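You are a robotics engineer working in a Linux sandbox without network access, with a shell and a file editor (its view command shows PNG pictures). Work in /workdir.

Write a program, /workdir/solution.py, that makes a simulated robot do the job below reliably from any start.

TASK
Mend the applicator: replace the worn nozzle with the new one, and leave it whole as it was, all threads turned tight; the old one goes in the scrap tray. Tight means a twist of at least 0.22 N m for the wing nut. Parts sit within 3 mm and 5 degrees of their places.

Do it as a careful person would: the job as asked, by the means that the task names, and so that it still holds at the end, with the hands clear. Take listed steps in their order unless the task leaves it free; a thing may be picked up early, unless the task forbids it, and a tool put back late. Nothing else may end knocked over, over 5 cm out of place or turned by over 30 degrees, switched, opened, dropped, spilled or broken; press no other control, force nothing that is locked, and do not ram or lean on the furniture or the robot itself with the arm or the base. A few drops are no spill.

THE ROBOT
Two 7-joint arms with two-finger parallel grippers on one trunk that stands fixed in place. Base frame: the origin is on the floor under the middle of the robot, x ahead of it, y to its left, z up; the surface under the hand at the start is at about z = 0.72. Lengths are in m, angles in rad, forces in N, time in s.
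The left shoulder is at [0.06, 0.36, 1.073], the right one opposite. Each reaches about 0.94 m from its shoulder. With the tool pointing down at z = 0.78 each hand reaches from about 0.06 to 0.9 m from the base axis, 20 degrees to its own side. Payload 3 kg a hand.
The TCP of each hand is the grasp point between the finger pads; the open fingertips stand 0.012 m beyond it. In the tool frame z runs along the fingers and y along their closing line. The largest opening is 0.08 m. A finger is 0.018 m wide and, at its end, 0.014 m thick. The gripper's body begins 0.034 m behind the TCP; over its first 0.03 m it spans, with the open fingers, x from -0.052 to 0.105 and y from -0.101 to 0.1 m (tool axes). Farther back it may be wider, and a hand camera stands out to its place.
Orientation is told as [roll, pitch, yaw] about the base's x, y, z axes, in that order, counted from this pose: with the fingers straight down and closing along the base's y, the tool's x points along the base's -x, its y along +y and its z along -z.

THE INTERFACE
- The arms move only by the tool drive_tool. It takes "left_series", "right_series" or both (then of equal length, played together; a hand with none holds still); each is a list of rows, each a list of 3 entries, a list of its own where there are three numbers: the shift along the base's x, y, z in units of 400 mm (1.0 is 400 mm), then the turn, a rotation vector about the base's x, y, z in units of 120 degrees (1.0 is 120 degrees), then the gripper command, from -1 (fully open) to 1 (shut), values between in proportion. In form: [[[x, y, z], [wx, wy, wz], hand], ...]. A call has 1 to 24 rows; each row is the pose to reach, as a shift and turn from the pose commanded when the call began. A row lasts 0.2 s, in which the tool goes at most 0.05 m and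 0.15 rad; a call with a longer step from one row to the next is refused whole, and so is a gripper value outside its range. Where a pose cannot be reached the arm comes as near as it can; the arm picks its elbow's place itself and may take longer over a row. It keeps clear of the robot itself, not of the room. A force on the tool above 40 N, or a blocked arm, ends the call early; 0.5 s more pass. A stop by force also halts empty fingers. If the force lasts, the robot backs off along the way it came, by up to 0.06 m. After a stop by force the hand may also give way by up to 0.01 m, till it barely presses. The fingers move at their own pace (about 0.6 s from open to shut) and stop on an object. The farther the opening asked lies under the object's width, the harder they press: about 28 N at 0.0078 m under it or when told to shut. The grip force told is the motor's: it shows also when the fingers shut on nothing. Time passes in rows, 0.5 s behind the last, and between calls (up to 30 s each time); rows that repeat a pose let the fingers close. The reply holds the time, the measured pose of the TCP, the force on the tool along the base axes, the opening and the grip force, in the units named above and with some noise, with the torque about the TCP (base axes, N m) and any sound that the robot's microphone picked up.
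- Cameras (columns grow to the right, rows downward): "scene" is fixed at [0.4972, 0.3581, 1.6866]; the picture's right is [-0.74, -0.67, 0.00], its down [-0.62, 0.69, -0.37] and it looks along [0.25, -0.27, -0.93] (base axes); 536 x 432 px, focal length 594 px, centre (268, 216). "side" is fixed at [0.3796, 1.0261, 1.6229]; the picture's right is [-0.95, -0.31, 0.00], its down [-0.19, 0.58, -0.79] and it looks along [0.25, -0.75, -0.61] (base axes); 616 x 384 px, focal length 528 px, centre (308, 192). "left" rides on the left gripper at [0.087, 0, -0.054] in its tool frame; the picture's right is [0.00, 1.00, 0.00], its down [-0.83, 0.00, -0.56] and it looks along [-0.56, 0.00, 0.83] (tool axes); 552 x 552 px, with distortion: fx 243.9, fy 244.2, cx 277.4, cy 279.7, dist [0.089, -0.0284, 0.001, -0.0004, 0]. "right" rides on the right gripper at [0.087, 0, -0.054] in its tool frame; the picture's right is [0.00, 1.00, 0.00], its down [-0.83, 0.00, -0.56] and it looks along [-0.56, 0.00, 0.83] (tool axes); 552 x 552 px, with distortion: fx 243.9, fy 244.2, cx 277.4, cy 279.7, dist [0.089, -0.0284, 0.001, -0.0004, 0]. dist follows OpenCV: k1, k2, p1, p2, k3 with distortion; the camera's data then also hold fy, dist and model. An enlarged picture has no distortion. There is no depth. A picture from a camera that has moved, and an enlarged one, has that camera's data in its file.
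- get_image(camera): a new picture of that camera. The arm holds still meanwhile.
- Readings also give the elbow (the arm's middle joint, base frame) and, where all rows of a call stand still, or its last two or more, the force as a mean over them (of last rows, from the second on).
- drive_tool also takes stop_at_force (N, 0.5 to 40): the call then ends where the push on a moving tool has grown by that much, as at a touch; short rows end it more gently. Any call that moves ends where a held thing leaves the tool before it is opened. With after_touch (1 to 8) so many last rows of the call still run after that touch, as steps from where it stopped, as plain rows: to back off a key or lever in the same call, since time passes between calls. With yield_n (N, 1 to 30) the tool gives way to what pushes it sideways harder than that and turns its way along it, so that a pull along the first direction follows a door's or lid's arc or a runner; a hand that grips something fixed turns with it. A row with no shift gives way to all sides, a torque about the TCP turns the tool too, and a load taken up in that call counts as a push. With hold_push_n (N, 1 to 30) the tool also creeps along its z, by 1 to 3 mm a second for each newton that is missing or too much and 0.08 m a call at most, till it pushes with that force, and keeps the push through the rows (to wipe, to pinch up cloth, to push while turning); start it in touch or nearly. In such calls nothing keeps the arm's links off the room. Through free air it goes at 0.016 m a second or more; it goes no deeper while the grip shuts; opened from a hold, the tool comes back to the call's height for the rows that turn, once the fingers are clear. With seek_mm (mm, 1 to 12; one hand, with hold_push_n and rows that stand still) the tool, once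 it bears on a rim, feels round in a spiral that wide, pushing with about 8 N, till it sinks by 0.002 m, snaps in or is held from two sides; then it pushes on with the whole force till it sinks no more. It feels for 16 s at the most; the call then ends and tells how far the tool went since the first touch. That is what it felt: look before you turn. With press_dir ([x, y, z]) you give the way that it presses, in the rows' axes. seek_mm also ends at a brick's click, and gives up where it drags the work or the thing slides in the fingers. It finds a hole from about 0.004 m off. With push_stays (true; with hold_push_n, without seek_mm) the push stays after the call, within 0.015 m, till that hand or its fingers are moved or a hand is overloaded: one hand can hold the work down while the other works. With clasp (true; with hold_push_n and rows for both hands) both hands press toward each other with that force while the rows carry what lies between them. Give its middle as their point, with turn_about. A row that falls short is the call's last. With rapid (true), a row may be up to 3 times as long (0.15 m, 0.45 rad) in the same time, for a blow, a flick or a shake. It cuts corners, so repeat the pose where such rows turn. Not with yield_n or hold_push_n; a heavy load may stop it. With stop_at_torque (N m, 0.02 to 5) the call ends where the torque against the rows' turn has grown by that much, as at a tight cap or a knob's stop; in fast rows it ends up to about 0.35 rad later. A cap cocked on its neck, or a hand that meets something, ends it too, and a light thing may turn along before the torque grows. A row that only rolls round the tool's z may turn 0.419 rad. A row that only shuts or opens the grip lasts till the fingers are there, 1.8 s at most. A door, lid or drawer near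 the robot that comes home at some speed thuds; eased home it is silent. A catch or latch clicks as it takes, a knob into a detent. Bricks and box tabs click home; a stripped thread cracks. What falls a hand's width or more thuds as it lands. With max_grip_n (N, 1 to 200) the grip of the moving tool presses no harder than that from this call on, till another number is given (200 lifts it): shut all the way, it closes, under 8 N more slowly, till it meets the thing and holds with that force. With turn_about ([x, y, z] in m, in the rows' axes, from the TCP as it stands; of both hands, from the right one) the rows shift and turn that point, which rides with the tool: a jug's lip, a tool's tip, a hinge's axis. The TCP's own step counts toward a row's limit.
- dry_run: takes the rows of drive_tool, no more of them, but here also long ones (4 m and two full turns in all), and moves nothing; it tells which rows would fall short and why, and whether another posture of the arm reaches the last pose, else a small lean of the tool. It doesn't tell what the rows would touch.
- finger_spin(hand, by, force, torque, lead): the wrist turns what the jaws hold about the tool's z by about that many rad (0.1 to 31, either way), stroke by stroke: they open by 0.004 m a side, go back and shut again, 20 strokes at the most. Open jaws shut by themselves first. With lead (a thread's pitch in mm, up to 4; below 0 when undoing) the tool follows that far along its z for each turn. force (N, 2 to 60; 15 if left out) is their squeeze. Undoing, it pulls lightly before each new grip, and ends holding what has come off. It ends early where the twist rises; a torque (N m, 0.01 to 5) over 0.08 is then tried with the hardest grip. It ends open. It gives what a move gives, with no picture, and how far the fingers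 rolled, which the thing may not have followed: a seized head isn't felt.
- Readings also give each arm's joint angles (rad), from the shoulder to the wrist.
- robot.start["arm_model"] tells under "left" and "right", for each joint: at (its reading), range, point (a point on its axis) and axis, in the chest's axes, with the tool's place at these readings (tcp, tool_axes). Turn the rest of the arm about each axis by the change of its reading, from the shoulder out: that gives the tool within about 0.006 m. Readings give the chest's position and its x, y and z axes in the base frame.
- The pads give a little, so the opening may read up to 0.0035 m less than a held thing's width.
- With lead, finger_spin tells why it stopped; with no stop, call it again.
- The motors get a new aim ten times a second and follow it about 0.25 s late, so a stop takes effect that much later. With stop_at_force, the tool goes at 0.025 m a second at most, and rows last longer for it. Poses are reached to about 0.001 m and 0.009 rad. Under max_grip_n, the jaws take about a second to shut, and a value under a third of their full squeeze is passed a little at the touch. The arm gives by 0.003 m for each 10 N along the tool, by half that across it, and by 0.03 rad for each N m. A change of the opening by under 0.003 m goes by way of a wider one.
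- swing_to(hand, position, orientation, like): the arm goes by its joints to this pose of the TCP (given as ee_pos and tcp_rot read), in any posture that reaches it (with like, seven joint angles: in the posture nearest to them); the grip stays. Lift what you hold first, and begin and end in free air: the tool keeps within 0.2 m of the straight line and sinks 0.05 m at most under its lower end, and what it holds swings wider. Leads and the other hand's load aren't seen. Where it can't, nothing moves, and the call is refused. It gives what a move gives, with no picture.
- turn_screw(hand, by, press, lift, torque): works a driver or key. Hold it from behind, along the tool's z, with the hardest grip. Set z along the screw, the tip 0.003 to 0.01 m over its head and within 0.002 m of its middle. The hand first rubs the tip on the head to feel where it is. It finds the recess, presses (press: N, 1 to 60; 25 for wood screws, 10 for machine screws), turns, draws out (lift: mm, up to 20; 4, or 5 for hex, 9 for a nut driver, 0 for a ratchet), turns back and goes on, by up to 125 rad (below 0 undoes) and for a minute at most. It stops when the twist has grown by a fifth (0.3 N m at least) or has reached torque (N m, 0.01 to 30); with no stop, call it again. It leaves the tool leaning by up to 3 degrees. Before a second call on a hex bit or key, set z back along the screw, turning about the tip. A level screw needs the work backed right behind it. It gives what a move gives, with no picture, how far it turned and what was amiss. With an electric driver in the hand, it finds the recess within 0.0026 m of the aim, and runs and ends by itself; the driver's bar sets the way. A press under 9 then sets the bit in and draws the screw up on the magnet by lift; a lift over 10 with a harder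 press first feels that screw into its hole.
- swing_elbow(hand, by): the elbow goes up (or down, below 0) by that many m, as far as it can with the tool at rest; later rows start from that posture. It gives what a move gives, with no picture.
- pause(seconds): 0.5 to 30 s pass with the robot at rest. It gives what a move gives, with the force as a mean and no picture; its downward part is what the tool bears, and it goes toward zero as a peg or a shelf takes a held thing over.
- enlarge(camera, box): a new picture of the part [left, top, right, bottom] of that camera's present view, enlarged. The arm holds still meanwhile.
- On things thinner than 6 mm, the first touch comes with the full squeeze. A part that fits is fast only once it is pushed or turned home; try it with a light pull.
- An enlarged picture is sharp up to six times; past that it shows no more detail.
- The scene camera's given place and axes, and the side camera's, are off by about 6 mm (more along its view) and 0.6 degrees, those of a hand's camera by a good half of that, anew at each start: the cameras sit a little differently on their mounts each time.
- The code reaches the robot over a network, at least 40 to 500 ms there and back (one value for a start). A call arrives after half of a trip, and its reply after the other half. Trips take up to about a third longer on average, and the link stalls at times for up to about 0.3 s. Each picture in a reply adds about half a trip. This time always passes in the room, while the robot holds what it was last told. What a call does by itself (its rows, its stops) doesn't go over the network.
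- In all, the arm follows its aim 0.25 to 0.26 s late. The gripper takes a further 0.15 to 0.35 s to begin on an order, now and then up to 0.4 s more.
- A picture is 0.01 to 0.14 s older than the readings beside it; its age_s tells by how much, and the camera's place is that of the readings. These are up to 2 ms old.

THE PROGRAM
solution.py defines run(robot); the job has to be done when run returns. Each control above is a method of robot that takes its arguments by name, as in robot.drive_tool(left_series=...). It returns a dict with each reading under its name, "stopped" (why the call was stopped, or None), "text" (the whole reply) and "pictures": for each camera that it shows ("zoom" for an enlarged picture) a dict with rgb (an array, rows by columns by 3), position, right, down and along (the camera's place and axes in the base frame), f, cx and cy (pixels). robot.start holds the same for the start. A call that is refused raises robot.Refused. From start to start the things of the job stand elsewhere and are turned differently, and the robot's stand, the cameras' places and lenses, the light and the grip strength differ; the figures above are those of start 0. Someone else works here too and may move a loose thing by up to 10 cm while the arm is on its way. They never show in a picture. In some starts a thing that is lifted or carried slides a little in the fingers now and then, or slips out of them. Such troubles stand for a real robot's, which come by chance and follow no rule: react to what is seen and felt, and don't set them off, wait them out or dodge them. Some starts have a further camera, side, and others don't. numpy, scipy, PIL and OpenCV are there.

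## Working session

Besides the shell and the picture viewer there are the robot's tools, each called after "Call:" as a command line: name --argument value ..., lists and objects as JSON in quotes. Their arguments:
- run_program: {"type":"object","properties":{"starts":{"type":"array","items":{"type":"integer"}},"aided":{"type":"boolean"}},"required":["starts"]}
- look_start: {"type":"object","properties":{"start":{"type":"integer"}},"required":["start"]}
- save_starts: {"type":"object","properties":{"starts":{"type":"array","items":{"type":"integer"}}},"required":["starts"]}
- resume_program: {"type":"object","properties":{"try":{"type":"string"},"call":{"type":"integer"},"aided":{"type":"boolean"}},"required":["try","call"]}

Start 0 reads:
time_s: 0.0
left_ee_pos: [0.4637, 0.3666, 1.0265]
left_tcp_rot: [0.0, 0.0, 0.0]
left_wrist_force: [0.4, 0.5, 0.3]
left_wrist_torque: [-0.02, -0.02, -0.01]
left_grip_width: 0.0799
left_grip_force: 0.0
left_joint angles: [-0.065, -0.384, 0.047, 2.594, 0.021, 0.93, -0.035]
left_elbow: [0.0173, 0.3499, 1.398]
right_ee_pos: [0.479, -0.0773, 1.055]
right_tcp_rot: [0.0, 0.0, 0.0]
right_wrist_force: [-1.3, 1.0, 0.1]
right_wrist_torque: [0.01, 0.01, -0.02]
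right_grip_width: 0.08
right_grip_force: 0.1
right_joint angles: [0.497, -0.106, 0.094, 2.238, 0.012, 1.011, 0.585]
right_elbow: [0.0982, -0.3297, 1.3987]
chest position: [0.0, -0.0, 1.0729]
chest axes: [[1.0, -0.0004, 0.0], [0.0004, 1.0, 0.0], [0.0, 0.0, 1.0]]
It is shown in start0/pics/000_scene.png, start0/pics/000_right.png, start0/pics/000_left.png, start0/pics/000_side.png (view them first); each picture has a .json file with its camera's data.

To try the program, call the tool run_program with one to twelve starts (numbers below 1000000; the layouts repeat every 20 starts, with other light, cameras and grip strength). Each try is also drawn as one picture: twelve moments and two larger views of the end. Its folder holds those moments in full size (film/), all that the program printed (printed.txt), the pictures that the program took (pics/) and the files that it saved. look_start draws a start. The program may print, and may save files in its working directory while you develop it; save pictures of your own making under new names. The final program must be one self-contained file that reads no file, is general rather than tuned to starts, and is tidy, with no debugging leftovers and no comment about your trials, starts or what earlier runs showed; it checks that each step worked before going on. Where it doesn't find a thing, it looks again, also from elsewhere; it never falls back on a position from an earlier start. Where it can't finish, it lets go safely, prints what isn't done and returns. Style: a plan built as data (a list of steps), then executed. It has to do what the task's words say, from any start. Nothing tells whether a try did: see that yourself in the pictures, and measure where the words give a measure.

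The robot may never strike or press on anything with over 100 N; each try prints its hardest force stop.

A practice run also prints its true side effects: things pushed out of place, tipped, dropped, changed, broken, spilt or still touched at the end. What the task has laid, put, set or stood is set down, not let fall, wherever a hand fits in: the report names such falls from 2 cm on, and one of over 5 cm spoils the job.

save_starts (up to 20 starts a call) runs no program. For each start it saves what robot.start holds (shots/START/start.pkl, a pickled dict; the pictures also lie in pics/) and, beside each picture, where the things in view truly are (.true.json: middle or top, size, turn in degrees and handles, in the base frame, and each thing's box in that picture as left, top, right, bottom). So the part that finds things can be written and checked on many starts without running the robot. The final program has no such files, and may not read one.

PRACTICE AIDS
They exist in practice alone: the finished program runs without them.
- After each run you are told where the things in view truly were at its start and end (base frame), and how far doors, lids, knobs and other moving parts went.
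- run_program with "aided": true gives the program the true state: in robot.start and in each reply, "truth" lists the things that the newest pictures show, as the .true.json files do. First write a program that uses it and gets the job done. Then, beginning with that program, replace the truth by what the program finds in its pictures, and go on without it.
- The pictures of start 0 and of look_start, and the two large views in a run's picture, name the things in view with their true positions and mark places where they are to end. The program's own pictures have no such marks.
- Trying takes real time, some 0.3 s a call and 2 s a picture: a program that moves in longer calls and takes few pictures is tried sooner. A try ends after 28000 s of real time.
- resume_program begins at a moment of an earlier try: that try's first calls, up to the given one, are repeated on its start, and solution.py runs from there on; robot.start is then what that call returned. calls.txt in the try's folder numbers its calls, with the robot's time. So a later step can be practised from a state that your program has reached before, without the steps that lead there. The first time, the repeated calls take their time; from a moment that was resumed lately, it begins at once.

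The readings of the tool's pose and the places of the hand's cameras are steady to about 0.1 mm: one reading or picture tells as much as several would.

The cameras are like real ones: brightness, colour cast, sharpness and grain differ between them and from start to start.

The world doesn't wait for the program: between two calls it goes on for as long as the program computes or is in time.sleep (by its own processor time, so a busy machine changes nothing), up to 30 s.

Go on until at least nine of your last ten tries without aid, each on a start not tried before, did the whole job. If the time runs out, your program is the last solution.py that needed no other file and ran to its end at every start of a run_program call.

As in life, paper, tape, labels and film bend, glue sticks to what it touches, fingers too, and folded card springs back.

```bash
cd /workdir; ls -laR . | head -60; cat start0/pics/*.json; nproc; free -g; python3 -c "import sys, numpy, scipy, cv2; print(sys.version, numpy.__version__, scipy.__version__, cv2.__version__)"
```

```text
.:
total 16
drwxr-xr-x  4 agent agent 4096 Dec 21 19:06 .
drwxr-xr-x 22 root  root  4096 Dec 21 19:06 ..
drwxr-xr-x  2 agent agent 4096 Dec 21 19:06 pics
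drwxr-xr-x  3 agent agent 4096 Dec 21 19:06 start0

./pics:
total 8
drwxr-xr-x 2 agent agent 4096 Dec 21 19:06 .
drwxr-xr-x 4 agent agent 4096 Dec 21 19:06 ..

./start0:
total 12
drwxr-xr-x 3 agent agent 4096 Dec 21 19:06 .
drwxr-xr-x 4 agent agent 4096 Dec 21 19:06 ..
drwxr-xr-x 2 agent agent 4096 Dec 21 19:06 pics

./start0/pics:
total 1404
drwxr-xr-x 2 agent agent   4096 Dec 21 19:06 .
drwxr-xr-x 3 agent agent   4096 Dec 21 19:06 ..
-rw-r--r-- 1 agent agent    272 Jan  1  1970 000_left.json
-rw-r--r-- 1 agent agent 357202 Jan  1  1970 000_left.png
-rw-r--r-- 1 agent agent    274 Jan  1  1970 000_right.json
-rw-r--r-- 1 agent agent 360054 Jan  1  1970 000_right.png
-rw-r--r-- 1 agent agent    199 Jan  1  1970 000_scene.json
-rw-r--r-- 1 agent agent 342729 Jan  1  1970 000_scene.png
-rw-r--r-- 1 agent agent    198 Jan  1  1970 000_side.json
-rw-r--r-- 1 agent agent 345391 Jan  1  1970 000_side.png
{"position": [0.3771, 0.3672, 1.079], "right": [0.0017, 1.0, 0.0002], "down": [0.8274, -0.0015, 0.5616], "along": [0.5616, -0.0008, -0.8274], "f": 243.9, "cx": 277.4, "cy": 279.7, "fy": 244.2, "dist": [0.089, -0.0284, 0.001, -0.0004, 0], "model": "radial", "age_s": 0.046}{"position": [0.3928, -0.0771, 1.1095], "right": [0.0018, 1.0, 0.0003], "down": [0.8276, -0.0016, 0.5613], "along": [0.5613, -0.0008, -0.8276], "f": 243.9, "cx": 277.4, "cy": 279.7, "fy": 244.2, "dist": [0.089, -0.0284, 0.001, -0.0004, 0], "model": "radial", "age_s": 0.035}{"position": [0.4972, 0.3581, 1.6866], "right": [-0.7419, -0.6705, 0.0], "down": [-0.6241, 0.6905, -0.3656], "along": [0.2451, -0.2712, -0.9308], "f": 593.5, "cx": 268.0, "cy": 216.0, "age_s": 0.115}{"position": [0.3796, 1.0261, 1.6229], "right": [-0.9495, -0.3138, 0.0], "down": [-0.1917, 0.5801, -0.7916], "along": [0.2484, -0.7516, -0.611],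 "f": 527.5, "cx": 308.0, "cy": 192.0, "age_s": 0.095}2
               total        used        free      shared  buff/cache   available
Mem:               3           0           3           0           0           3
Swap:              0           0           0
3.13.15 (main, Aug  5 2026, 12:25:43) [GCC 15.3.0] 2.3.5 1.16.1 4.12.0
```

View /workdir/start0/pics/000_scene.png

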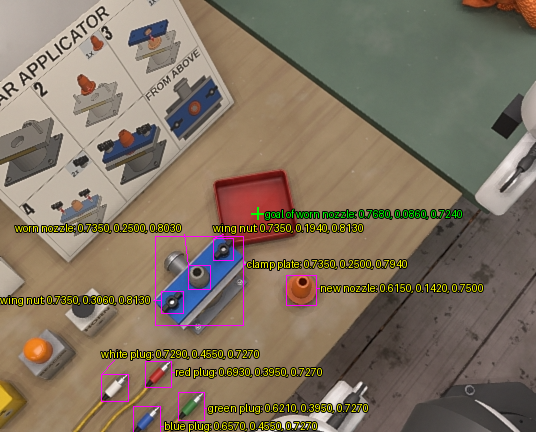

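View /workdir/start0/pics/000_right.png

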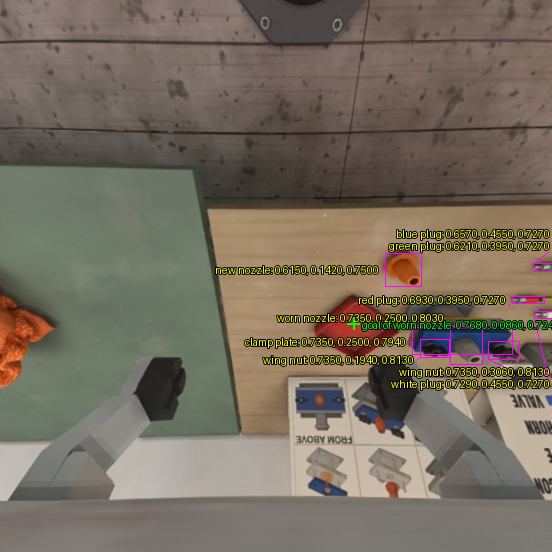

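View /workdir/start0/pics/000_left.png

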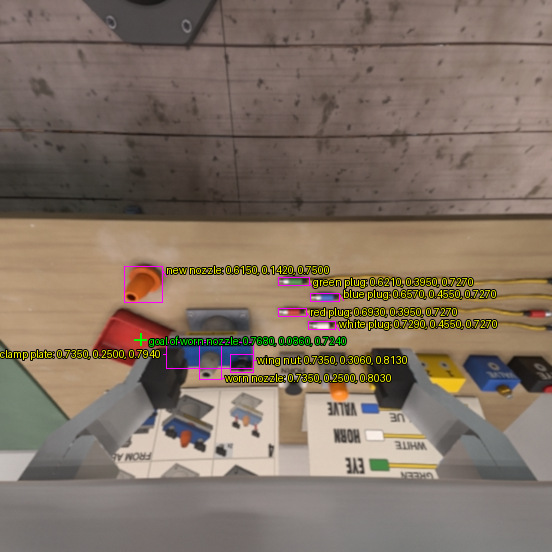

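View /workdir/start0/pics/000_side.png

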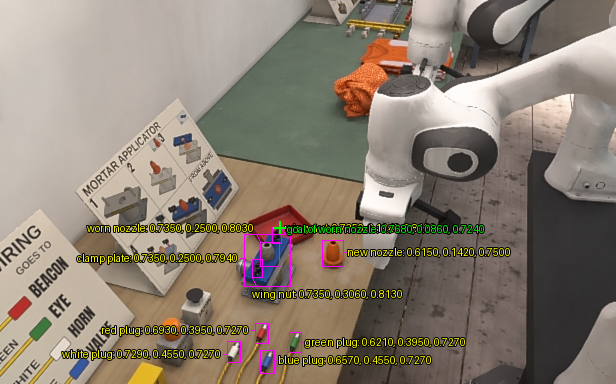

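Call:
save_starts --starts '[0,1,2,3,4,5,6,7,8,9,10,11,12,13,14,15,16,17,18,19]'

```text
shots/0: start.pkl, pics/000_scene.true.json, pics/000_right.true.json, pics/000_left.true.json, pics/000_side.true.json
shots/1: start.pkl, pics/000_scene.true.json, pics/000_right.true.json, pics/000_left.true.json, pics/000_side.true.json
shots/2: start.pkl, pics/000_scene.true.json, pics/000_right.true.json, pics/000_left.true.json, pics/000_side.true.json
shots/3: start.pkl, pics/000_scene.true.json, pics/000_right.true.json, pics/000_left.true.json, pics/000_side.true.json
shots/4: start.pkl, pics/000_scene.true.json, pics/000_right.true.json, pics/000_left.true.json, pics/000_side.true.json
shots/5: start.pkl, pics/000_scene.true.json, pics/000_right.true.json, pics/000_left.true.json, pics/000_side.true.json
shots/6: start.pkl, pics/000_scene.true.json, pics/000_right.true.json, pics/000_left.true.json, pics/000_side.true.json
shots/7: start.pkl, pics/000_scene.true.json, pics/000_right.true.json, pics/000_left.true.json, pics/000_side.true.json
shots/8: start.pkl, pics/000_scene.true.json, pics/000_right.true.json, pics/000_left.true.json, pics/000_side.true.json
shots/9: start.pkl, pics/000_scene.true.json, pics/000_right.true.json, pics/000_left.true.json, pics/000_side.true.json
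shots/10: start.pkl, pics/000_scene.true.json, pics/000_right.true.json, pics/000_left.true.json, pics/000_side.true.json
shots/11: start.pkl, pics/000_scene.true.json, pics/000_right.true.json, pics/000_left.true.json, pics/000_side.true.json
shots/12: start.pkl, pics/000_scene.true.json, pics/000_right.true.json, pics/000_left.true.json, pics/000_side.true.json
shots/13: start.pkl, pics/000_scene.true.json, pics/000_right.true.json, pics/000_left.true.json, pics/000_side.true.json
shots/14: start.pkl, pics/000_scene.true.json, pics/000_right.true.json, pics/000_left.true.json, pics/000_side.true.json
shots/15: start.pkl, pics/000_scene.true.json, pics/000_right.true.json, pics/000_left.true.json, pics/000_side.true.json
shots/16: start.pkl, pics/000_scene.true.json, pics/000_right.true.json, pics/000_left.true.json, pics/000_side.true.json
shots/17: start.pkl, pics/000_scene.true.json, pics/000_right.true.json, pics/000_left.true.json, pics/000_side.true.json
shots/18: start.pkl, pics/000_scene.true.json, pics/000_right.true.json, pics/000_left.true.json, pics/000_side.true.json
shots/19: start.pkl, pics/000_scene.true.json, pics/000_right.true.json, pics/000_left.true.json, pics/000_side.true.json
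```

```bash
cd /workdir; ls shots/0 shots/0/pics; cat shots/0/pics/000_scene.true.json; echo; python3 -c "
import pickle
d=pickle.load(open('shots/0/start.pkl','rb'))
for k,v in d.items():
    if k=='pictures':
        for c,p in v.items(): print(c,{kk:(vv.shape if kk=='rgb' else vv) for kk,vv in p.items()})
    else: print(k,repr(v))
"
```

```text
shots/0:
pics
start.pkl

shots/0/pics:
000_left.json
000_left.png
000_left.true.json
000_right.json
000_right.png
000_right.true.json
000_scene.json
000_scene.png
000_scene.true.json
000_side.json
000_side.png
000_side.true.json
{"time_s": 0.0, "things": [{"name": "new nozzle", "centre": [0.615, 0.142, 0.75], "size": [0.05, 0.05, 0.061], "yaw": -66.0, "tilt": 0, "foot_top_z": [0.72, 0.781], "box": [286, 275, 316, 305]}, {"name": "clamp plate", "centre": [0.735, 0.25, 0.794], "size": [0.144, 0.052, 0.012], "yaw": -90.0, "tilt": 0, "foot_top_z": [0.788, 0.8], "box": [155, 236, 243, 325]}, {"name": "wing nut", "centre": [0.735, 0.306, 0.813], "size": [0.038, 0.018, 0.026], "yaw": -90.0, "tilt": 0, "foot_top_z": [0.8, 0.826], "box": [161, 291, 183, 313]}, {"name": "wing nut", "centre": [0.735, 0.194, 0.813], "size": [0.038, 0.018, 0.026], "yaw": -90.0, "tilt": 0, "foot_top_z": [0.8, 0.826], "box": [213, 238, 233, 260]}, {"name": "worn nozzle", "centre": [0.735, 0.25, 0.803], "size": [0.05, 0.05, 0.061], "yaw": -90.0, "tilt": 0, "foot_top_z": [0.773, 0.834], "box": [188, 265, 210, 289]}, {"name": "scrap", "top": [0.768, 0.086, 0.724], "size": [0.114, 0.124], "yaw": 143.0}, {"name": "green plug", "centre": [0.621, 0.395, 0.727], "size": [0.014, 0.014, 0.054], "yaw": 1.0, "tilt": 90, "foot_top_z": [0.719, 0.735], "box": [178, 392, 204, 420]}, {"name": "blue plug", "centre": [0.657, 0.455, 0.727], "size": [0.014, 0.014, 0.054], "yaw":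 1.0, "tilt": 90, "foot_top_z": [0.719, 0.735], "box": [133, 406, 160, 432]}, {"name": "red plug", "centre": [0.693, 0.395, 0.727], "size": [0.014, 0.014, 0.054], "yaw": 1.0, "tilt": 90, "foot_top_z": [0.719, 0.735], "box": [145, 361, 171, 387]}, {"name": "white plug", "centre": [0.729, 0.455, 0.727], "size": [0.014, 0.014, 0.054], "yaw": 1.0, "tilt": 90, "foot_top_z": [0.719, 0.735], "box": [101, 374, 128, 401]}]}
stopped None
text 'time_s: 0.0\nleft_ee_pos: [0.4637, 0.3666, 1.0265]\nleft_tcp_rot: [0.0, 0.0, 0.0]\nleft_wrist_force: [0.4, 0.5, 0.3]\nleft_wrist_torque: [-0.02, -0.02, -0.01]\nleft_grip_width: 0.0799\nleft_grip_force: 0.0\nleft_joint angles: [-0.065, -0.384, 0.047, 2.594, 0.021, 0.93, -0.035]\nleft_elbow: [0.0173, 0.3499, 1.398]\nright_ee_pos: [0.479, -0.0773, 1.055]\nright_tcp_rot: [0.0, 0.0, 0.0]\nright_wrist_force: [-1.3, 1.0, 0.1]\nright_wrist_torque: [0.01, 0.01, -0.02]\nright_grip_width: 0.08\nright_grip_force: 0.1\nright_joint angles: [0.497, -0.106, 0.094, 2.238, 0.012, 1.011, 0.585]\nright_elbow: [0.0982, -0.3297, 1.3987]\nchest position: [0.0, -0.0, 1.0729]\nchest axes: [[1.0, -0.0004, 0.0], [0.0004, 1.0, 0.0], [0.0, 0.0, 1.0]]'
time_s 0.0
left_ee_pos [0.4637, 0.3666, 1.0265]
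left_tcp_rot [0.0, 0.0, 0.0]
left_wrist_force [0.4, 0.5, 0.3]
left_wrist_torque [-0.02, -0.02, -0.01]
left_grip_width 0.0799
left_grip_force 0.0
left_joint angles [-0.065, -0.384, 0.047, 2.594, 0.021, 0.93, -0.035]
left_elbow [0.0173, 0.3499, 1.398]
right_ee_pos [0.479, -0.0773, 1.055]
right_tcp_rot [0.0, 0.0, 0.0]
right_wrist_force [-1.3, 1.0, 0.1]
right_wrist_torque [0.01, 0.01, -0.02]
right_grip_width 0.08
right_grip_force 0.1
right_joint angles [0.497, -0.106, 0.094, 2.238, 0.012, 1.011, 0.585]
right_elbow [0.0982, -0.3297, 1.3987]
chest position [0.0, -0.0, 1.0729]
chest axes [[1.0, -0.0004, 0.0], [0.0004, 1.0, 0.0], [0.0, 0.0, 1.0]]
scene {'position': array([0.4972, 0.3581, 1.6866]), 'right': array([-0.7419, -0.6705,  0.    ]), 'down': array([-0.6241,  0.6905, -0.3656]), 'along': array([ 0.2451, -0.2712, -0.9308]), 'f': 593.5, 'cx': 268.0, 'cy': 216.0, 'age_s': 0.115, 'rgb': (432, 536, 3)}
right {'position': array([ 0.3928, -0.0771,  1.1095]), 'right': array([1.8e-03, 1.0e+00, 3.0e-04]), 'down': array([ 0.8276, -0.0016,  0.5613]), 'along': array([ 5.613e-01, -8.000e-04, -8.276e-01]), 'f': 243.9, 'cx': 277.4, 'cy': 279.7, 'fy': 244.2, 'dist': array([ 0.089 , -0.0284,  0.001 , -0.0004,  0.    ]), 'model': 'radial', 'age_s': 0.035, 'rgb': (552, 552, 3)}
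left {'position': array([0.3771, 0.3672, 1.079 ]), 'right': array([1.7e-03, 1.0e+00, 2.0e-04]), 'down': array([ 0.8274, -0.0015,  0.5616]), 'along': array([ 5.616e-01, -8.000e-04, -8.274e-01]), 'f': 243.9, 'cx': 277.4, 'cy': 279.7, 'fy': 244.2, 'dist': array([ 0.089 , -0.0284,  0.001 , -0.0004,  0.    ]), 'model': 'radial', 'age_s': 0.046, 'rgb': (552, 552, 3)}
side {'position': array([0.3796, 1.0261, 1.6229]), 'right': array([-0.9495, -0.3138,  0.    ]), 'down': array([-0.1917,  0.5801, -0.7916]), 'along': array([ 0.2484, -0.7516, -0.611 ]), 'f': 527.5, 'cx': 308.0, 'cy': 192.0, 'age_s': 0.095, 'rgb': (384, 616, 3)}
arm_model {'left': {'at': [-0.06423, -0.38327, 0.0466, 2.59426, 0.02182, 0.93026, -0.03438], 'range': [[-2.86234, 2.86234], [-1.72788, 1.72788], [-2.86234, 2.86234], [0.10472, 3.03687], [-2.86234, 2.86234], [-0.57596, 3.12414], [-3.64774, 2.07694]], 'point': [[0.06, 0.36, 0.0], [0.06, 0.36, 0.0], [-0.0579, 0.3524, 0.2931], [0.0186, 0.3535, 0.3239], [0.3756, 0.3638, 0.1605], [0.3756, 0.3638, 0.1605], [0.4636, 0.3668, 0.0535]], 'axis': [[0.0, 0.0, -1.0], [-0.0642, 0.9979, 0.0], [0.3731, 0.024, -0.9275], [-0.021, 0.9996, 0.0174], [-0.8013, -0.0272, 0.5976], [-0.034, 0.9994, -0.0001], [0.0, 0.0001, 1.0]], 'slides': [False, False, False, False, False, False, False], 'tcp': [0.4636, 0.3668, -0.0465], 'tool_axes': [[-1.0, 0.0004, 0.0], [0.0004, 1.0, -0.0001], [0.0, -0.0001, -1.0]]}, 'right': {'at': [0.49742, -0.10734, 0.09442, 2.23699, 0.01187, 1.01142, 0.58538], 'range': [[-2.86234, 2.86234], [-1.72788, 1.72788], [-2.86234, 2.86234], [0.10472, 3.03687], [-2.86234, 2.86234], [-0.57596, 3.12414], [-3.64774, 2.07694]], 'point': [[0.06, -0.36, 0.0], [0.06, -0.36, 0.0], [0.0303, -0.3761, 0.3142], [0.0983, -0.3303, 0.323], [0.4056, -0.1256, 0.1891], [0.4056, -0.1256, 0.1891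], [0.479, -0.077, 0.0821]], 'axis': [[0.0, 0.0, 1.0], [-0.4772, 0.8788, 0.0], [-0.0941, -0.0511, 0.9943], [-0.5574, 0.8302, -0.0101], [0.7067, 0.468, -0.5306], [-0.5522, 0.8337, 0.0], [0.0, 0.0001, -1.0]], 'slides': [False, False, False, False, False, False, False], 'tcp': [0.479, -0.077, -0.0179], 'tool_axes': [[-1.0, 0.0004, 0.0], [0.0004, 1.0, 0.0001], [0.0, 0.0001, -1.0]]}}
```

```bash
cd /workdir; python3 -c "
import pickle, json, glob
for s in range(20):
    d=pickle.load(open(f'shots/{s}/start.pkl','rb'))
    print('---',s, list(d['pictures']), d['left_ee_pos'], d['right_ee_pos'], d['left_tcp_rot'], d['pictures']['scene']['position'], d['pictures']['scene']['rgb'].shape, d['pictures']['left']['rgb'].shape, d['pictures']['left']['f'])
    seen={}
    for f in sorted(glob.glob(f'shots/{s}/pics/*.true.json')):
        for t in json.load(open(f))['things']:
            if 'plug' in t['name']: continue
            k=(t['name'],tuple(t.get('centre',t.get('top'))))
            seen.setdefault(k,[t,[]])[1].append(f.split('_')[1][:-10])
    for k,(t,c) in sorted(seen.items()): print('   ',k,t['size'],t['yaw'],t.get('tilt'),t.get('foot_top_z'),c)
"
```

```text
--- 0 ['scene', 'right', 'left', 'side'] [0.4637, 0.3666, 1.0265] [0.479, -0.0773, 1.055] [0.0, 0.0, 0.0] [0.4972 0.3581 1.6866] (432, 536, 3) (552, 552, 3) 243.9
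    ('clamp plate', (0.735, 0.25, 0.794)) [0.144, 0.052, 0.012] -90.0 0 [0.788, 0.8] ['left', 'right', 'scene', 'side']
    ('new nozzle', (0.615, 0.142, 0.75)) [0.05, 0.05, 0.061] -66.0 0 [0.72, 0.781] ['left', 'right', 'scene', 'side']
    ('scrap', (0.768, 0.086, 0.724)) [0.114, 0.124] 143.0 None None ['left', 'right', 'scene', 'side']
    ('wing nut', (0.735, 0.194, 0.813)) [0.038, 0.018, 0.026] -90.0 0 [0.8, 0.826] ['left', 'right', 'scene', 'side']
    ('wing nut', (0.735, 0.306, 0.813)) [0.038, 0.018, 0.026] -90.0 0 [0.8, 0.826] ['left', 'right', 'scene', 'side']
    ('worn nozzle', (0.735, 0.25, 0.803)) [0.05, 0.05, 0.061] -90.0 0 [0.773, 0.834] ['left', 'right', 'scene', 'side']
--- 1 ['scene', 'right', 'left', 'side'] [0.4208, 0.3652, 1.0404] [0.5298, -0.096, 1.0427] [0.0, 0.0, 0.0] [0.5867 0.1695 1.7094] (432, 536, 3) (552, 552, 3) 243.9
    ('clamp plate', (0.735, 0.25, 0.794)) [0.144, 0.052, 0.012] -90.0 0 [0.788, 0.8] ['left', 'right', 'scene', 'side']
    ('new nozzle', (0.671, 0.253, 0.75)) [0.05, 0.05, 0.061] 94.0 0 [0.72, 0.781] ['left', 'right', 'scene', 'side']
    ('scrap', (0.718, -0.011, 0.724)) [0.114, 0.124] -116.0 None None ['left', 'right', 'scene', 'side']
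    ('scrap tray', (0.718, -0.011, 0.735)) [0.12, 0.13, 0.03] -116.0 0 [0.72, 0.75] ['left', 'right', 'scene', 'side']
    ('wing nut', (0.735, 0.194, 0.813)) [0.038, 0.018, 0.026] -90.0 0 [0.8, 0.826] ['left', 'right', 'scene', 'side']
    ('wing nut', (0.735, 0.306, 0.813)) [0.038, 0.018, 0.026] -90.0 0 [0.8, 0.826] ['left', 'right', 'scene', 'side']
    ('worn nozzle', (0.735, 0.25, 0.803)) [0.05, 0.05, 0.061] -90.0 0 [0.773, 0.834] ['left', 'right', 'scene', 'side']
--- 2 ['scene', 'right', 'left', 'side'] [0.468, 0.3135, 1.0849] [0.409, -0.0369, 1.0875] [0.0, 0.0, 0.0] [0.4361 0.1107 1.6792] (432, 536, 3) (552, 552, 3) 243.9
    ('clamp plate', (0.735, 0.25, 0.794)) [0.144, 0.052, 0.012] -90.0 0 [0.788, 0.8] ['left', 'right', 'scene', 'side']
    ('new nozzle', (0.604, 0.245, 0.75)) [0.05, 0.05, 0.061] 86.0 0 [0.72, 0.781] ['left', 'right', 'scene', 'side']
    ('scrap', (0.615, -0.032, 0.724)) [0.114, 0.124] -73.0 None None ['left', 'right', 'scene', 'side']
    ('scrap tray', (0.615, -0.032, 0.735)) [0.12, 0.13, 0.03] -73.0 0 [0.72, 0.75] ['left', 'right', 'scene', 'side']
    ('wing nut', (0.735, 0.194, 0.813)) [0.038, 0.018, 0.026] -90.0 0 [0.8, 0.826] ['left', 'right', 'scene', 'side']
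    ('wing nut', (0.735, 0.306, 0.813)) [0.038, 0.018, 0.026] -90.0 0 [0.8, 0.826] ['left', 'right', 'scene', 'side']
    ('worn nozzle', (0.735, 0.25, 0.803)) [0.05, 0.05, 0.061] -90.0 0 [0.773, 0.834] ['left', 'right', 'scene', 'side']
--- 3 ['scene', 'right', 'left', 'side'] [0.4938, 0.2858, 1.0923] [0.6845, -0.1354, 1.0481] [0.0, 0.0, 0.0] [0.3175 0.0622 1.7025] (432, 536, 3) (552, 552, 3) 243.9
    ('clamp plate', (0.735, 0.2, 0.794)) [0.144, 0.052, 0.012] -90.0 0 [0.788, 0.8] ['left', 'right', 'scene', 'side']
    ('new nozzle', (0.599, 0.075, 0.75)) [0.05, 0.05, 0.061] -39.0 0 [0.72, 0.781] ['left', 'right', 'scene', 'side']
    ('scrap', (0.738, -0.128, 0.724)) [0.114, 0.124] -78.0 None None ['left', 'right', 'scene', 'side']
    ('scrap tray', (0.738, -0.128, 0.735)) [0.12, 0.13, 0.03] -78.0 0 [0.72, 0.75] ['left', 'right', 'scene', 'side']
    ('wing nut', (0.735, 0.144, 0.813)) [0.038, 0.018, 0.026] -90.0 0 [0.8, 0.826] ['left', 'right', 'scene', 'side']
    ('wing nut', (0.735, 0.256, 0.813)) [0.038, 0.018, 0.026] -90.0 0 [0.8, 0.826] ['left', 'right', 'scene', 'side']
    ('worn nozzle', (0.735, 0.2, 0.803)) [0.05, 0.05, 0.061] -90.0 0 [0.773, 0.834] ['left', 'right', 'scene', 'side']
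--- 4 ['scene', 'right', 'left', 'side'] [0.4748, 0.309, 1.0729] [0.6598, -0.1042, 1.0629] [0.0, 0.0, 0.0] [ 0.303  -0.1287  2.0234] (432, 536, 3) (552, 552, 3) 243.9
    ('clamp plate', (0.735, 0.2, 0.794)) [0.144, 0.052, 0.012] -90.0 0 [0.788, 0.8] ['left', 'right', 'scene', 'side']
    ('new nozzle', (0.66, 0.202, 0.75)) [0.05, 0.05, 0.061] -78.0 0 [0.72, 0.781] ['left', 'right', 'scene', 'side']
    ('scrap', (0.656, -0.15, 0.724)) [0.114, 0.124] -89.0 None None ['left', 'right', 'scene', 'side']
    ('scrap tray', (0.656, -0.15, 0.735)) [0.12, 0.13, 0.03] -89.0 0 [0.72, 0.75] ['left', 'right', 'scene', 'side']
    ('wing nut', (0.735, 0.144, 0.813)) [0.038, 0.018, 0.026] -90.0 0 [0.8, 0.826] ['left', 'right', 'scene', 'side']
    ('wing nut', (0.735, 0.256, 0.813)) [0.038, 0.018, 0.026] -90.0 0 [0.8, 0.826] ['left', 'right', 'scene', 'side']
    ('worn nozzle', (0.735, 0.2, 0.803)) [0.05, 0.05, 0.061] -90.0 0 [0.773, 0.834] ['left', 'right', 'scene', 'side']
--- 5 ['scene', 'right', 'left', 'side'] [0.5705, 0.2949, 1.0388] [0.6111, -0.1298, 1.0758] [0.0, 0.0, -0.002] [0.3465 0.0621 1.6791] (432, 536, 3) (552, 552, 3) 243.9
    ('clamp plate', (0.735, 0.2, 0.794)) [0.144, 0.052, 0.012] -90.0 0 [0.788, 0.8] ['left', 'right', 'scene', 'side']
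    ('new nozzle', (0.631, 0.017, 0.75)) [0.05, 0.05, 0.061] -139.0 0 [0.72, 0.781] ['left', 'right', 'scene', 'side']
    ('scrap', (0.667, -0.133, 0.724)) [0.114, 0.124] -76.0 None None ['left', 'right', 'scene', 'side']
    ('scrap tray', (0.667, -0.133, 0.735)) [0.12, 0.13, 0.03] -76.0 0 [0.72, 0.75] ['left', 'right', 'scene', 'side']
    ('wing nut', (0.735, 0.144, 0.813)) [0.038, 0.018, 0.026] -90.0 0 [0.8, 0.826] ['left', 'right', 'scene', 'side']
    ('wing nut', (0.735, 0.256, 0.813)) [0.038, 0.018, 0.026] -90.0 0 [0.8, 0.826] ['left', 'right', 'scene', 'side']
    ('worn nozzle', (0.735, 0.2, 0.803)) [0.05, 0.05, 0.061] -90.0 0 [0.773, 0.834] ['left', 'right', 'scene', 'side']
--- 6 ['scene', 'right', 'left', 'side'] [0.4403, 0.3028, 1.0097] [0.5413, -0.1057, 1.032] [0.0, 0.0, 0.0] [0.4818 0.0252 1.6985] (432, 536, 3) (552, 552, 3) 243.9
    ('clamp plate', (0.735, 0.15, 0.794)) [0.144, 0.052, 0.012] -90.0 0 [0.788, 0.8] ['left', 'right', 'scene', 'side']
    ('new nozzle', (0.656, 0.097, 0.75)) [0.05, 0.05, 0.061] 133.0 0 [0.72, 0.781] ['left', 'right', 'scene', 'side']
    ('scrap', (0.748, -0.143, 0.724)) [0.114, 0.124] -132.0 None None ['left', 'right', 'scene', 'side']
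    ('scrap tray', (0.748, -0.143, 0.735)) [0.12, 0.13, 0.03] -132.0 0 [0.72, 0.75] ['left', 'right', 'scene', 'side']
    ('wing nut', (0.735, 0.094, 0.813)) [0.038, 0.018, 0.026] -90.0 0 [0.8, 0.826] ['left', 'right', 'scene', 'side']
    ('wing nut', (0.735, 0.206, 0.813)) [0.038, 0.018, 0.026] -90.0 0 [0.8, 0.826] ['left', 'right', 'scene', 'side']
    ('worn nozzle', (0.735, 0.15, 0.803)) [0.05, 0.05, 0.061] -90.0 0 [0.773, 0.834] ['left', 'right', 'scene', 'side']
--- 7 ['scene', 'right', 'left', 'side'] [0.5164, 0.3971, 1.1168] [0.5153, -0.1239, 1.0394] [0.0, 0.0, 0.0] [0.5863 0.0742 1.7661] (432, 536, 3) (552, 552, 3) 243.9
    ('clamp plate', (0.735, 0.15, 0.794)) [0.144, 0.052, 0.012] -90.0 0 [0.788, 0.8] ['left', 'right', 'scene', 'side']
    ('new nozzle', (0.609, 0.202, 0.75)) [0.05, 0.05, 0.061] 147.0 0 [0.72, 0.781] ['left', 'right', 'scene', 'side']
    ('scrap', (0.707, -0.003, 0.724)) [0.114, 0.124] 63.0 None None ['left', 'right', 'scene', 'side']
    ('scrap tray', (0.707, -0.003, 0.735)) [0.12, 0.13, 0.03] 63.0 0 [0.72, 0.75] ['left', 'right', 'scene', 'side']
    ('wing nut', (0.735, 0.094, 0.813)) [0.038, 0.018, 0.026] -90.0 0 [0.8, 0.826] ['left', 'right', 'scene', 'side']
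    ('wing nut', (0.735, 0.206, 0.813)) [0.038, 0.018, 0.026] -90.0 0 [0.8, 0.826] ['left', 'right', 'scene', 'side']
    ('worn nozzle', (0.735, 0.15, 0.803)) [0.05, 0.05, 0.061] -90.0 0 [0.773, 0.834] ['left', 'right', 'scene', 'side']
--- 8 ['scene', 'right', 'left', 'side'] [0.5086, 0.2856, 1.1083] [0.6622, -0.2173, 1.1076] [0.0, 0.0, 0.0] [0.4227 0.087  2.0664] (432, 536, 3) (552, 552, 3) 243.9
    ('clamp plate', (0.735, 0.2, 0.794)) [0.144, 0.052, 0.012] -90.0 0 [0.788, 0.8] ['left', 'right', 'scene', 'side']
    ('new nozzle', (0.818, 0.065, 0.75)) [0.05, 0.05, 0.061] -74.0 0 [0.72, 0.781] ['left', 'right', 'scene', 'side']
    ('scrap', (0.789, -0.122, 0.724)) [0.114, 0.124] -121.0 None None ['left', 'right', 'scene', 'side']
    ('scrap tray', (0.789, -0.122, 0.735)) [0.12, 0.13, 0.03] -121.0 0 [0.72, 0.75] ['left', 'right', 'scene', 'side']
    ('wing nut', (0.735, 0.144, 0.813)) [0.038, 0.018, 0.026] -90.0 0 [0.8, 0.826] ['left', 'right', 'scene', 'side']
    ('wing nut', (0.735, 0.256, 0.813)) [0.038, 0.018, 0.026] -90.0 0 [0.8, 0.826] ['left', 'right', 'scene', 'side']
    ('worn nozzle', (0.735, 0.2, 0.803)) [0.05, 0.05, 0.061] -90.0 0 [0.773, 0.834] ['left', 'right', 'scene', 'side']
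--- 9 ['scene', 'right', 'left', 'side'] [0.4078, 0.3474, 1.0511] [0.5148, -0.13, 1.053] [0.0, 0.0, 0.0] [0.4955 0.0831 1.718 ] (432, 536, 3) (552, 552, 3) 243.9
    ('clamp plate', (0.735, 0.2, 0.794)) [0.144, 0.052, 0.012] -90.0 0 [0.788, 0.8] ['left', 'right', 'scene', 'side']
    ('new nozzle', (0.595, 0.207, 0.75)) [0.05, 0.05, 0.061] 135.0 0 [0.72, 0.781] ['left', 'right', 'scene', 'side']
    ('scrap', (0.714, -0.054, 0.724)) [0.114, 0.124] -55.0 None None ['left', 'right', 'scene', 'side']
    ('scrap tray', (0.714, -0.054, 0.735)) [0.12, 0.13, 0.03] -55.0 0 [0.72, 0.75] ['left', 'right', 'scene', 'side']
    ('wing nut', (0.735, 0.144, 0.813)) [0.038, 0.018, 0.026] -90.0 0 [0.8, 0.826] ['left', 'right', 'scene', 'side']
    ('wing nut', (0.735, 0.256, 0.813)) [0.038, 0.018, 0.026] -90.0 0 [0.8, 0.826] ['left', 'right', 'scene', 'side']
    ('worn nozzle', (0.735, 0.2, 0.803)) [0.05, 0.05, 0.061] -90.0 0 [0.773, 0.834] ['left', 'right', 'scene', 'side']
--- 10 ['scene', 'right', 'left', 'side'] [0.4322, 0.3517, 1.0977] [0.4068, -0.055, 1.0472] [0.0, 0.0, 0.0] [0.3913 0.0337 2.0753] (432, 536, 3) (552, 552, 3) 243.9
    ('clamp plate', (0.735, 0.2, 0.794)) [0.144, 0.052, 0.012] -90.0 0 [0.788, 0.8] ['left', 'right', 'scene', 'side']
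    ('new nozzle', (0.77, 0.322, 0.75)) [0.05, 0.05, 0.061] -6.0 0 [0.72, 0.781] ['left', 'right', 'scene', 'side']
    ('scrap', (0.752, -0.095, 0.724)) [0.114, 0.124] -83.0 None None ['left', 'right', 'scene', 'side']
    ('wing nut', (0.735, 0.144, 0.813)) [0.038, 0.018, 0.026] -90.0 0 [0.8, 0.826] ['left', 'right', 'scene', 'side']
    ('wing nut', (0.735, 0.256, 0.813)) [0.038, 0.018, 0.026] -90.0 0 [0.8, 0.826] ['left', 'right', 'scene', 'side']
    ('worn nozzle', (0.735, 0.2, 0.803)) [0.05, 0.05, 0.061] -90.0 0 [0.773, 0.834] ['left', 'right', 'scene', 'side']
--- 11 ['scene', 'right', 'left', 'side'] [0.532, 0.3438, 1.1072] [0.6002, -0.1562, 1.0373] [0.0, 0.0, -0.002] [0.4626 0.0286 1.7053] (432, 536, 3) (552, 552, 3) 243.9
    ('clamp plate', (0.735, 0.15, 0.794)) [0.144, 0.052, 0.012] -90.0 0 [0.788, 0.8] ['left', 'right', 'scene', 'side']
    ('new nozzle', (0.821, 0.103, 0.75)) [0.05, 0.05, 0.061] -131.0 0 [0.72, 0.781] ['left', 'right', 'scene', 'side']
    ('scrap', (0.663, 0.023, 0.724)) [0.114, 0.124] 62.0 None None ['left', 'right', 'scene', 'side']
    ('scrap tray', (0.663, 0.023, 0.735)) [0.12, 0.13, 0.03] 62.0 0 [0.72, 0.75] ['left', 'right', 'scene', 'side']
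    ('wing nut', (0.735, 0.094, 0.813)) [0.038, 0.018, 0.026] -90.0 0 [0.8, 0.826] ['left', 'right', 'scene', 'side']
    ('wing nut', (0.735, 0.206, 0.813)) [0.038, 0.018, 0.026] -90.0 0 [0.8, 0.826] ['left', 'right', 'scene', 'side']
    ('worn nozzle', (0.735, 0.15, 0.803)) [0.05, 0.05, 0.061] -90.0 0 [0.773, 0.834] ['left', 'right', 'scene', 'side']
--- 12 ['scene', 'right', 'left', 'side'] [0.5796, 0.3194, 1.0471] [0.565, -0.1454, 1.1185] [0.0, 0.0, 0.0] [0.702  0.0322 1.7437] (432, 536, 3) (552, 552, 3) 243.9
    ('clamp plate', (0.735, 0.2, 0.794)) [0.144, 0.052, 0.012] -90.0 0 [0.788, 0.8] ['left', 'right', 'scene', 'side']
    ('new nozzle', (0.609, 0.124, 0.75)) [0.05, 0.05, 0.061] 159.0 0 [0.72, 0.781] ['left', 'right', 'scene', 'side']
    ('scrap', (0.67, -0.148, 0.724)) [0.114, 0.124] -94.0 None None ['left', 'right', 'scene', 'side']
    ('scrap tray', (0.67, -0.148, 0.735)) [0.12, 0.13, 0.03] -94.0 0 [0.72, 0.75] ['left', 'right', 'scene', 'side']
    ('wing nut', (0.735, 0.144, 0.813)) [0.038, 0.018, 0.026] -90.0 0 [0.8, 0.826] ['left', 'right', 'scene', 'side']
    ('wing nut', (0.735, 0.256, 0.813)) [0.038, 0.018, 0.026] -90.0 0 [0.8, 0.826] ['left', 'right', 'scene', 'side']
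    ('worn nozzle', (0.735, 0.2, 0.803)) [0.05, 0.05, 0.061] -90.0 0 [0.773, 0.834] ['left', 'right', 'scene', 'side']
--- 13 ['scene', 'right', 'left', 'side'] [0.4995, 0.3783, 1.0563] [0.5593, -0.1006, 1.0144] [0.0, 0.0, 0.0] [0.3229 0.144  2.0053] (432, 536, 3) (552, 552, 3) 243.9
    ('clamp plate', (0.735, 0.15, 0.794)) [0.144, 0.052, 0.012] -90.0 0 [0.788, 0.8] ['left', 'right', 'scene', 'side']
    ('new nozzle', (0.863, 0.159, 0.75)) [0.05, 0.05, 0.061] -174.0 0 [0.72, 0.781] ['left', 'right', 'scene', 'side']
    ('scrap', (0.67, -0.078, 0.724)) [0.114, 0.124] -10.0 None None ['left', 'right', 'scene', 'side']
    ('scrap tray', (0.67, -0.078, 0.735)) [0.12, 0.13, 0.03] -10.0 0 [0.72, 0.75] ['left', 'right', 'scene', 'side']
    ('wing nut', (0.735, 0.094, 0.813)) [0.038, 0.018, 0.026] -90.0 0 [0.8, 0.826] ['left', 'right', 'scene', 'side']
    ('wing nut', (0.735, 0.206, 0.813)) [0.038, 0.018, 0.026] -90.0 0 [0.8, 0.826] ['left', 'right', 'scene', 'side']
    ('worn nozzle', (0.735, 0.15, 0.803)) [0.05, 0.05, 0.061] -90.0 0 [0.773, 0.834] ['left', 'right', 'scene', 'side']
--- 14 ['scene', 'right', 'left', 'side'] [0.5716, 0.359, 1.0458] [0.6184, -0.1383, 1.0435] [0.0, 0.0, 0.0] [0.5507 0.0955 1.7133] (432, 536, 3) (552, 552, 3) 243.9
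    ('clamp plate', (0.735, 0.2, 0.794)) [0.144, 0.052, 0.012] -90.0 0 [0.788, 0.8] ['left', 'right', 'scene', 'side']
    ('new nozzle', (0.631, -0.008, 0.75)) [0.05, 0.05, 0.061] -44.0 0 [0.72, 0.781] ['left', 'right', 'scene', 'side']
    ('scrap', (0.822, -0.072, 0.724)) [0.114, 0.124] -78.0 None None ['left', 'right', 'scene', 'side']
    ('scrap tray', (0.822, -0.072, 0.735)) [0.12, 0.13, 0.03] -78.0 0 [0.72, 0.75] ['left', 'right', 'scene', 'side']
    ('wing nut', (0.735, 0.144, 0.813)) [0.038, 0.018, 0.026] -90.0 0 [0.8, 0.826] ['left', 'right', 'scene', 'side']
    ('wing nut', (0.735, 0.256, 0.813)) [0.038, 0.018, 0.026] -90.0 0 [0.8, 0.826] ['left', 'right', 'scene', 'side']
    ('worn nozzle', (0.735, 0.2, 0.803)) [0.05, 0.05, 0.061] -90.0 0 [0.773, 0.834] ['left', 'right', 'scene', 'side']
--- 15 ['scene', 'right', 'left', 'side'] [0.4643, 0.3674, 1.0682] [0.6329, -0.1038, 1.0512] [0.0, 0.0, 0.0] [0.4151 0.0855 1.7033] (432, 536, 3) (552, 552, 3) 243.9
    ('applicator leaflet', (0.932, 0.032, 0.853)) [0.42, 0.193, 0.265] -80.0 0 [0.72, 0.985] ['left', 'right', 'scene', 'side']
    ('clamp plate', (0.735, 0.15, 0.794)) [0.144, 0.052, 0.012] -90.0 0 [0.788, 0.8] ['left', 'right', 'scene', 'side']
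    ('new nozzle', (0.668, 0.155, 0.75)) [0.05, 0.05, 0.061] 8.0 0 [0.72, 0.781] ['left', 'right', 'scene', 'side']
    ('scrap', (0.677, -0.003, 0.724)) [0.114, 0.124] 116.0 None None ['left', 'right', 'scene', 'side']
    ('scrap tray', (0.677, -0.003, 0.735)) [0.12, 0.13, 0.03] 116.0 0 [0.72, 0.75] ['left', 'right', 'scene', 'side']
    ('wing nut', (0.735, 0.094, 0.813)) [0.038, 0.018, 0.026] -90.0 0 [0.8, 0.826] ['left', 'right', 'scene', 'side']
    ('wing nut', (0.735, 0.206, 0.813)) [0.038, 0.018, 0.026] -90.0 0 [0.8, 0.826] ['left', 'right', 'scene', 'side']
    ('worn nozzle', (0.735, 0.15, 0.803)) [0.05, 0.05, 0.061] -90.0 0 [0.773, 0.834] ['left', 'right', 'scene', 'side']
--- 16 ['scene', 'right', 'left', 'side'] [0.4882, 0.2988, 1.0901] [0.4052, -0.0668, 1.1166] [0.0, 0.0, 0.0] [0.4774 0.0557 1.6919] (432, 536, 3) (552, 552, 3) 243.9
    ('clamp plate', (0.735, 0.2, 0.794)) [0.144, 0.052, 0.012] -90.0 0 [0.788, 0.8] ['left', 'right', 'scene', 'side']
    ('new nozzle', (0.792, -0.027, 0.75)) [0.05, 0.05, 0.061] -123.0 0 [0.72, 0.781] ['left', 'right', 'scene', 'side']
    ('scrap', (0.64, -0.127, 0.724)) [0.114, 0.124] -78.0 None None ['left', 'right', 'scene', 'side']
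    ('wing nut', (0.735, 0.144, 0.813)) [0.038, 0.018, 0.026] -90.0 0 [0.8, 0.826] ['left', 'right', 'scene', 'side']
    ('wing nut', (0.735, 0.256, 0.813)) [0.038, 0.018, 0.026] -90.0 0 [0.8, 0.826] ['left', 'right', 'scene', 'side']
    ('worn nozzle', (0.735, 0.2, 0.803)) [0.05, 0.05, 0.061] -90.0 0 [0.773, 0.834] ['left', 'right', 'scene', 'side']
--- 17 ['scene', 'right', 'left', 'side'] [0.5445, 0.3063, 1.0193] [0.4795, -0.0737, 1.0209] [0.0, 0.0, 0.0] [ 0.456  -0.0362  1.7494] (432, 536, 3) (552, 552, 3) 243.9
    ('clamp plate', (0.735, 0.2, 0.794)) [0.144, 0.052, 0.012] -90.0 0 [0.788, 0.8] ['left', 'right', 'scene', 'side']
    ('new nozzle', (0.611, 0.075, 0.75)) [0.05, 0.05, 0.061] -125.0 0 [0.72, 0.781] ['left', 'right', 'scene', 'side']
    ('scrap', (0.715, -0.156, 0.724)) [0.114, 0.124] -90.0 None None ['left', 'right', 'scene', 'side']
    ('scrap tray', (0.715, -0.156, 0.735)) [0.12, 0.13, 0.03] -90.0 0 [0.72, 0.75] ['left', 'right', 'scene', 'side']
    ('wing nut', (0.735, 0.144, 0.813)) [0.038, 0.018, 0.026] -90.0 0 [0.8, 0.826] ['left', 'right', 'scene', 'side']
    ('wing nut', (0.735, 0.256, 0.813)) [0.038, 0.018, 0.026] -90.0 0 [0.8, 0.826] ['left', 'right', 'scene', 'side']
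    ('worn nozzle', (0.735, 0.2, 0.803)) [0.05, 0.05, 0.061] -90.0 0 [0.773, 0.834] ['left', 'right', 'scene', 'side']
--- 18 ['scene', 'right', 'left', 'side'] [0.4184, 0.3028, 1.0245] [0.6151, -0.1554, 1.027] [0.0, 0.0, 0.0] [0.3468 0.1256 1.6735] (432, 536, 3) (552, 552, 3) 243.9
    ('clamp plate', (0.735, 0.2, 0.794)) [0.144, 0.052, 0.012] -90.0 0 [0.788, 0.8] ['left', 'right', 'scene', 'side']
    ('new nozzle', (0.594, -0.058, 0.75)) [0.05, 0.05, 0.061] -165.0 0 [0.72, 0.781] ['left', 'right', 'scene', 'side']
    ('scrap', (0.745, -0.109, 0.724)) [0.114, 0.124] -80.0 None None ['left', 'right', 'scene', 'side']
    ('scrap tray', (0.745, -0.109, 0.735)) [0.12, 0.13, 0.03] -80.0 0 [0.72, 0.75] ['left', 'right', 'scene', 'side']
    ('wing nut', (0.735, 0.144, 0.813)) [0.038, 0.018, 0.026] -90.0 0 [0.8, 0.826] ['left', 'right', 'scene', 'side']
    ('wing nut', (0.735, 0.256, 0.813)) [0.038, 0.018, 0.026] -90.0 0 [0.8, 0.826] ['left', 'right', 'scene', 'side']
    ('worn nozzle', (0.735, 0.2, 0.803)) [0.05, 0.05, 0.061] -90.0 0 [0.773, 0.834] ['left', 'right', 'scene', 'side']
--- 19 ['scene', 'right', 'left', 'side'] [0.5801, 0.3329, 1.0975] [0.6319, -0.1443, 1.0774] [0.0, 0.0, 0.0] [0.2872 0.0784 2.0138] (432, 536, 3) (552, 552, 3) 243.9
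    ('clamp plate', (0.735, 0.2, 0.794)) [0.144, 0.052, 0.012] -90.0 0 [0.788, 0.8] ['left', 'right', 'scene', 'side']
    ('new nozzle', (0.638, 0.048, 0.75)) [0.05, 0.05, 0.061] -44.0 0 [0.72, 0.781] ['left', 'right', 'scene', 'side']
    ('scrap', (0.674, -0.119, 0.724)) [0.114, 0.124] 69.0 None None ['left', 'right', 'scene', 'side']
    ('scrap tray', (0.674, -0.119, 0.735)) [0.12, 0.13, 0.03] 69.0 0 [0.72, 0.75] ['left', 'right', 'scene', 'side']
    ('wing nut', (0.735, 0.144, 0.813)) [0.038, 0.018, 0.026] -90.0 0 [0.8, 0.826] ['left', 'right', 'scene', 'side']
    ('wing nut', (0.735, 0.256, 0.813)) [0.038, 0.018, 0.026] -90.0 0 [0.8, 0.826] ['left', 'right', 'scene', 'side']
    ('worn nozzle', (0.735, 0.2, 0.803)) [0.05, 0.05, 0.061] -90.0 0 [0.773, 0.834] ['left', 'right', 'scene', 'side']
```

```bash
cd /workdir; mkdir -p view; python3 -c "
import pickle, cv2, numpy as np
for part in range(2):
  ims=[]
  for s in range(part*10,part*10+10):
    d=pickle.load(open(f'shots/{s}/start.pkl','rb'))
    im=d['pictures']['scene']['rgb'][:,:,::-1]
    c=np.zeros((440,640,3),np.uint8); h,w=im.shape[:2]; sc=min(440/h,640/w,1); im=cv2.resize(im,None,fx=sc,fy=sc); c[:im.shape[0],:im.shape[1]]=im
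    cv2.putText(c,str(s),(5,25),0,1,(0,255,255),2)
    ims.append(c)
  ims+= [np.zeros_like(c)]*2
  cv2.imwrite(f'view/scenes{part}.png',np.vstack([np.hstack(ims[i*3:i*3+3]) for i in range(4)]))
"
```

```text
(no output)
```

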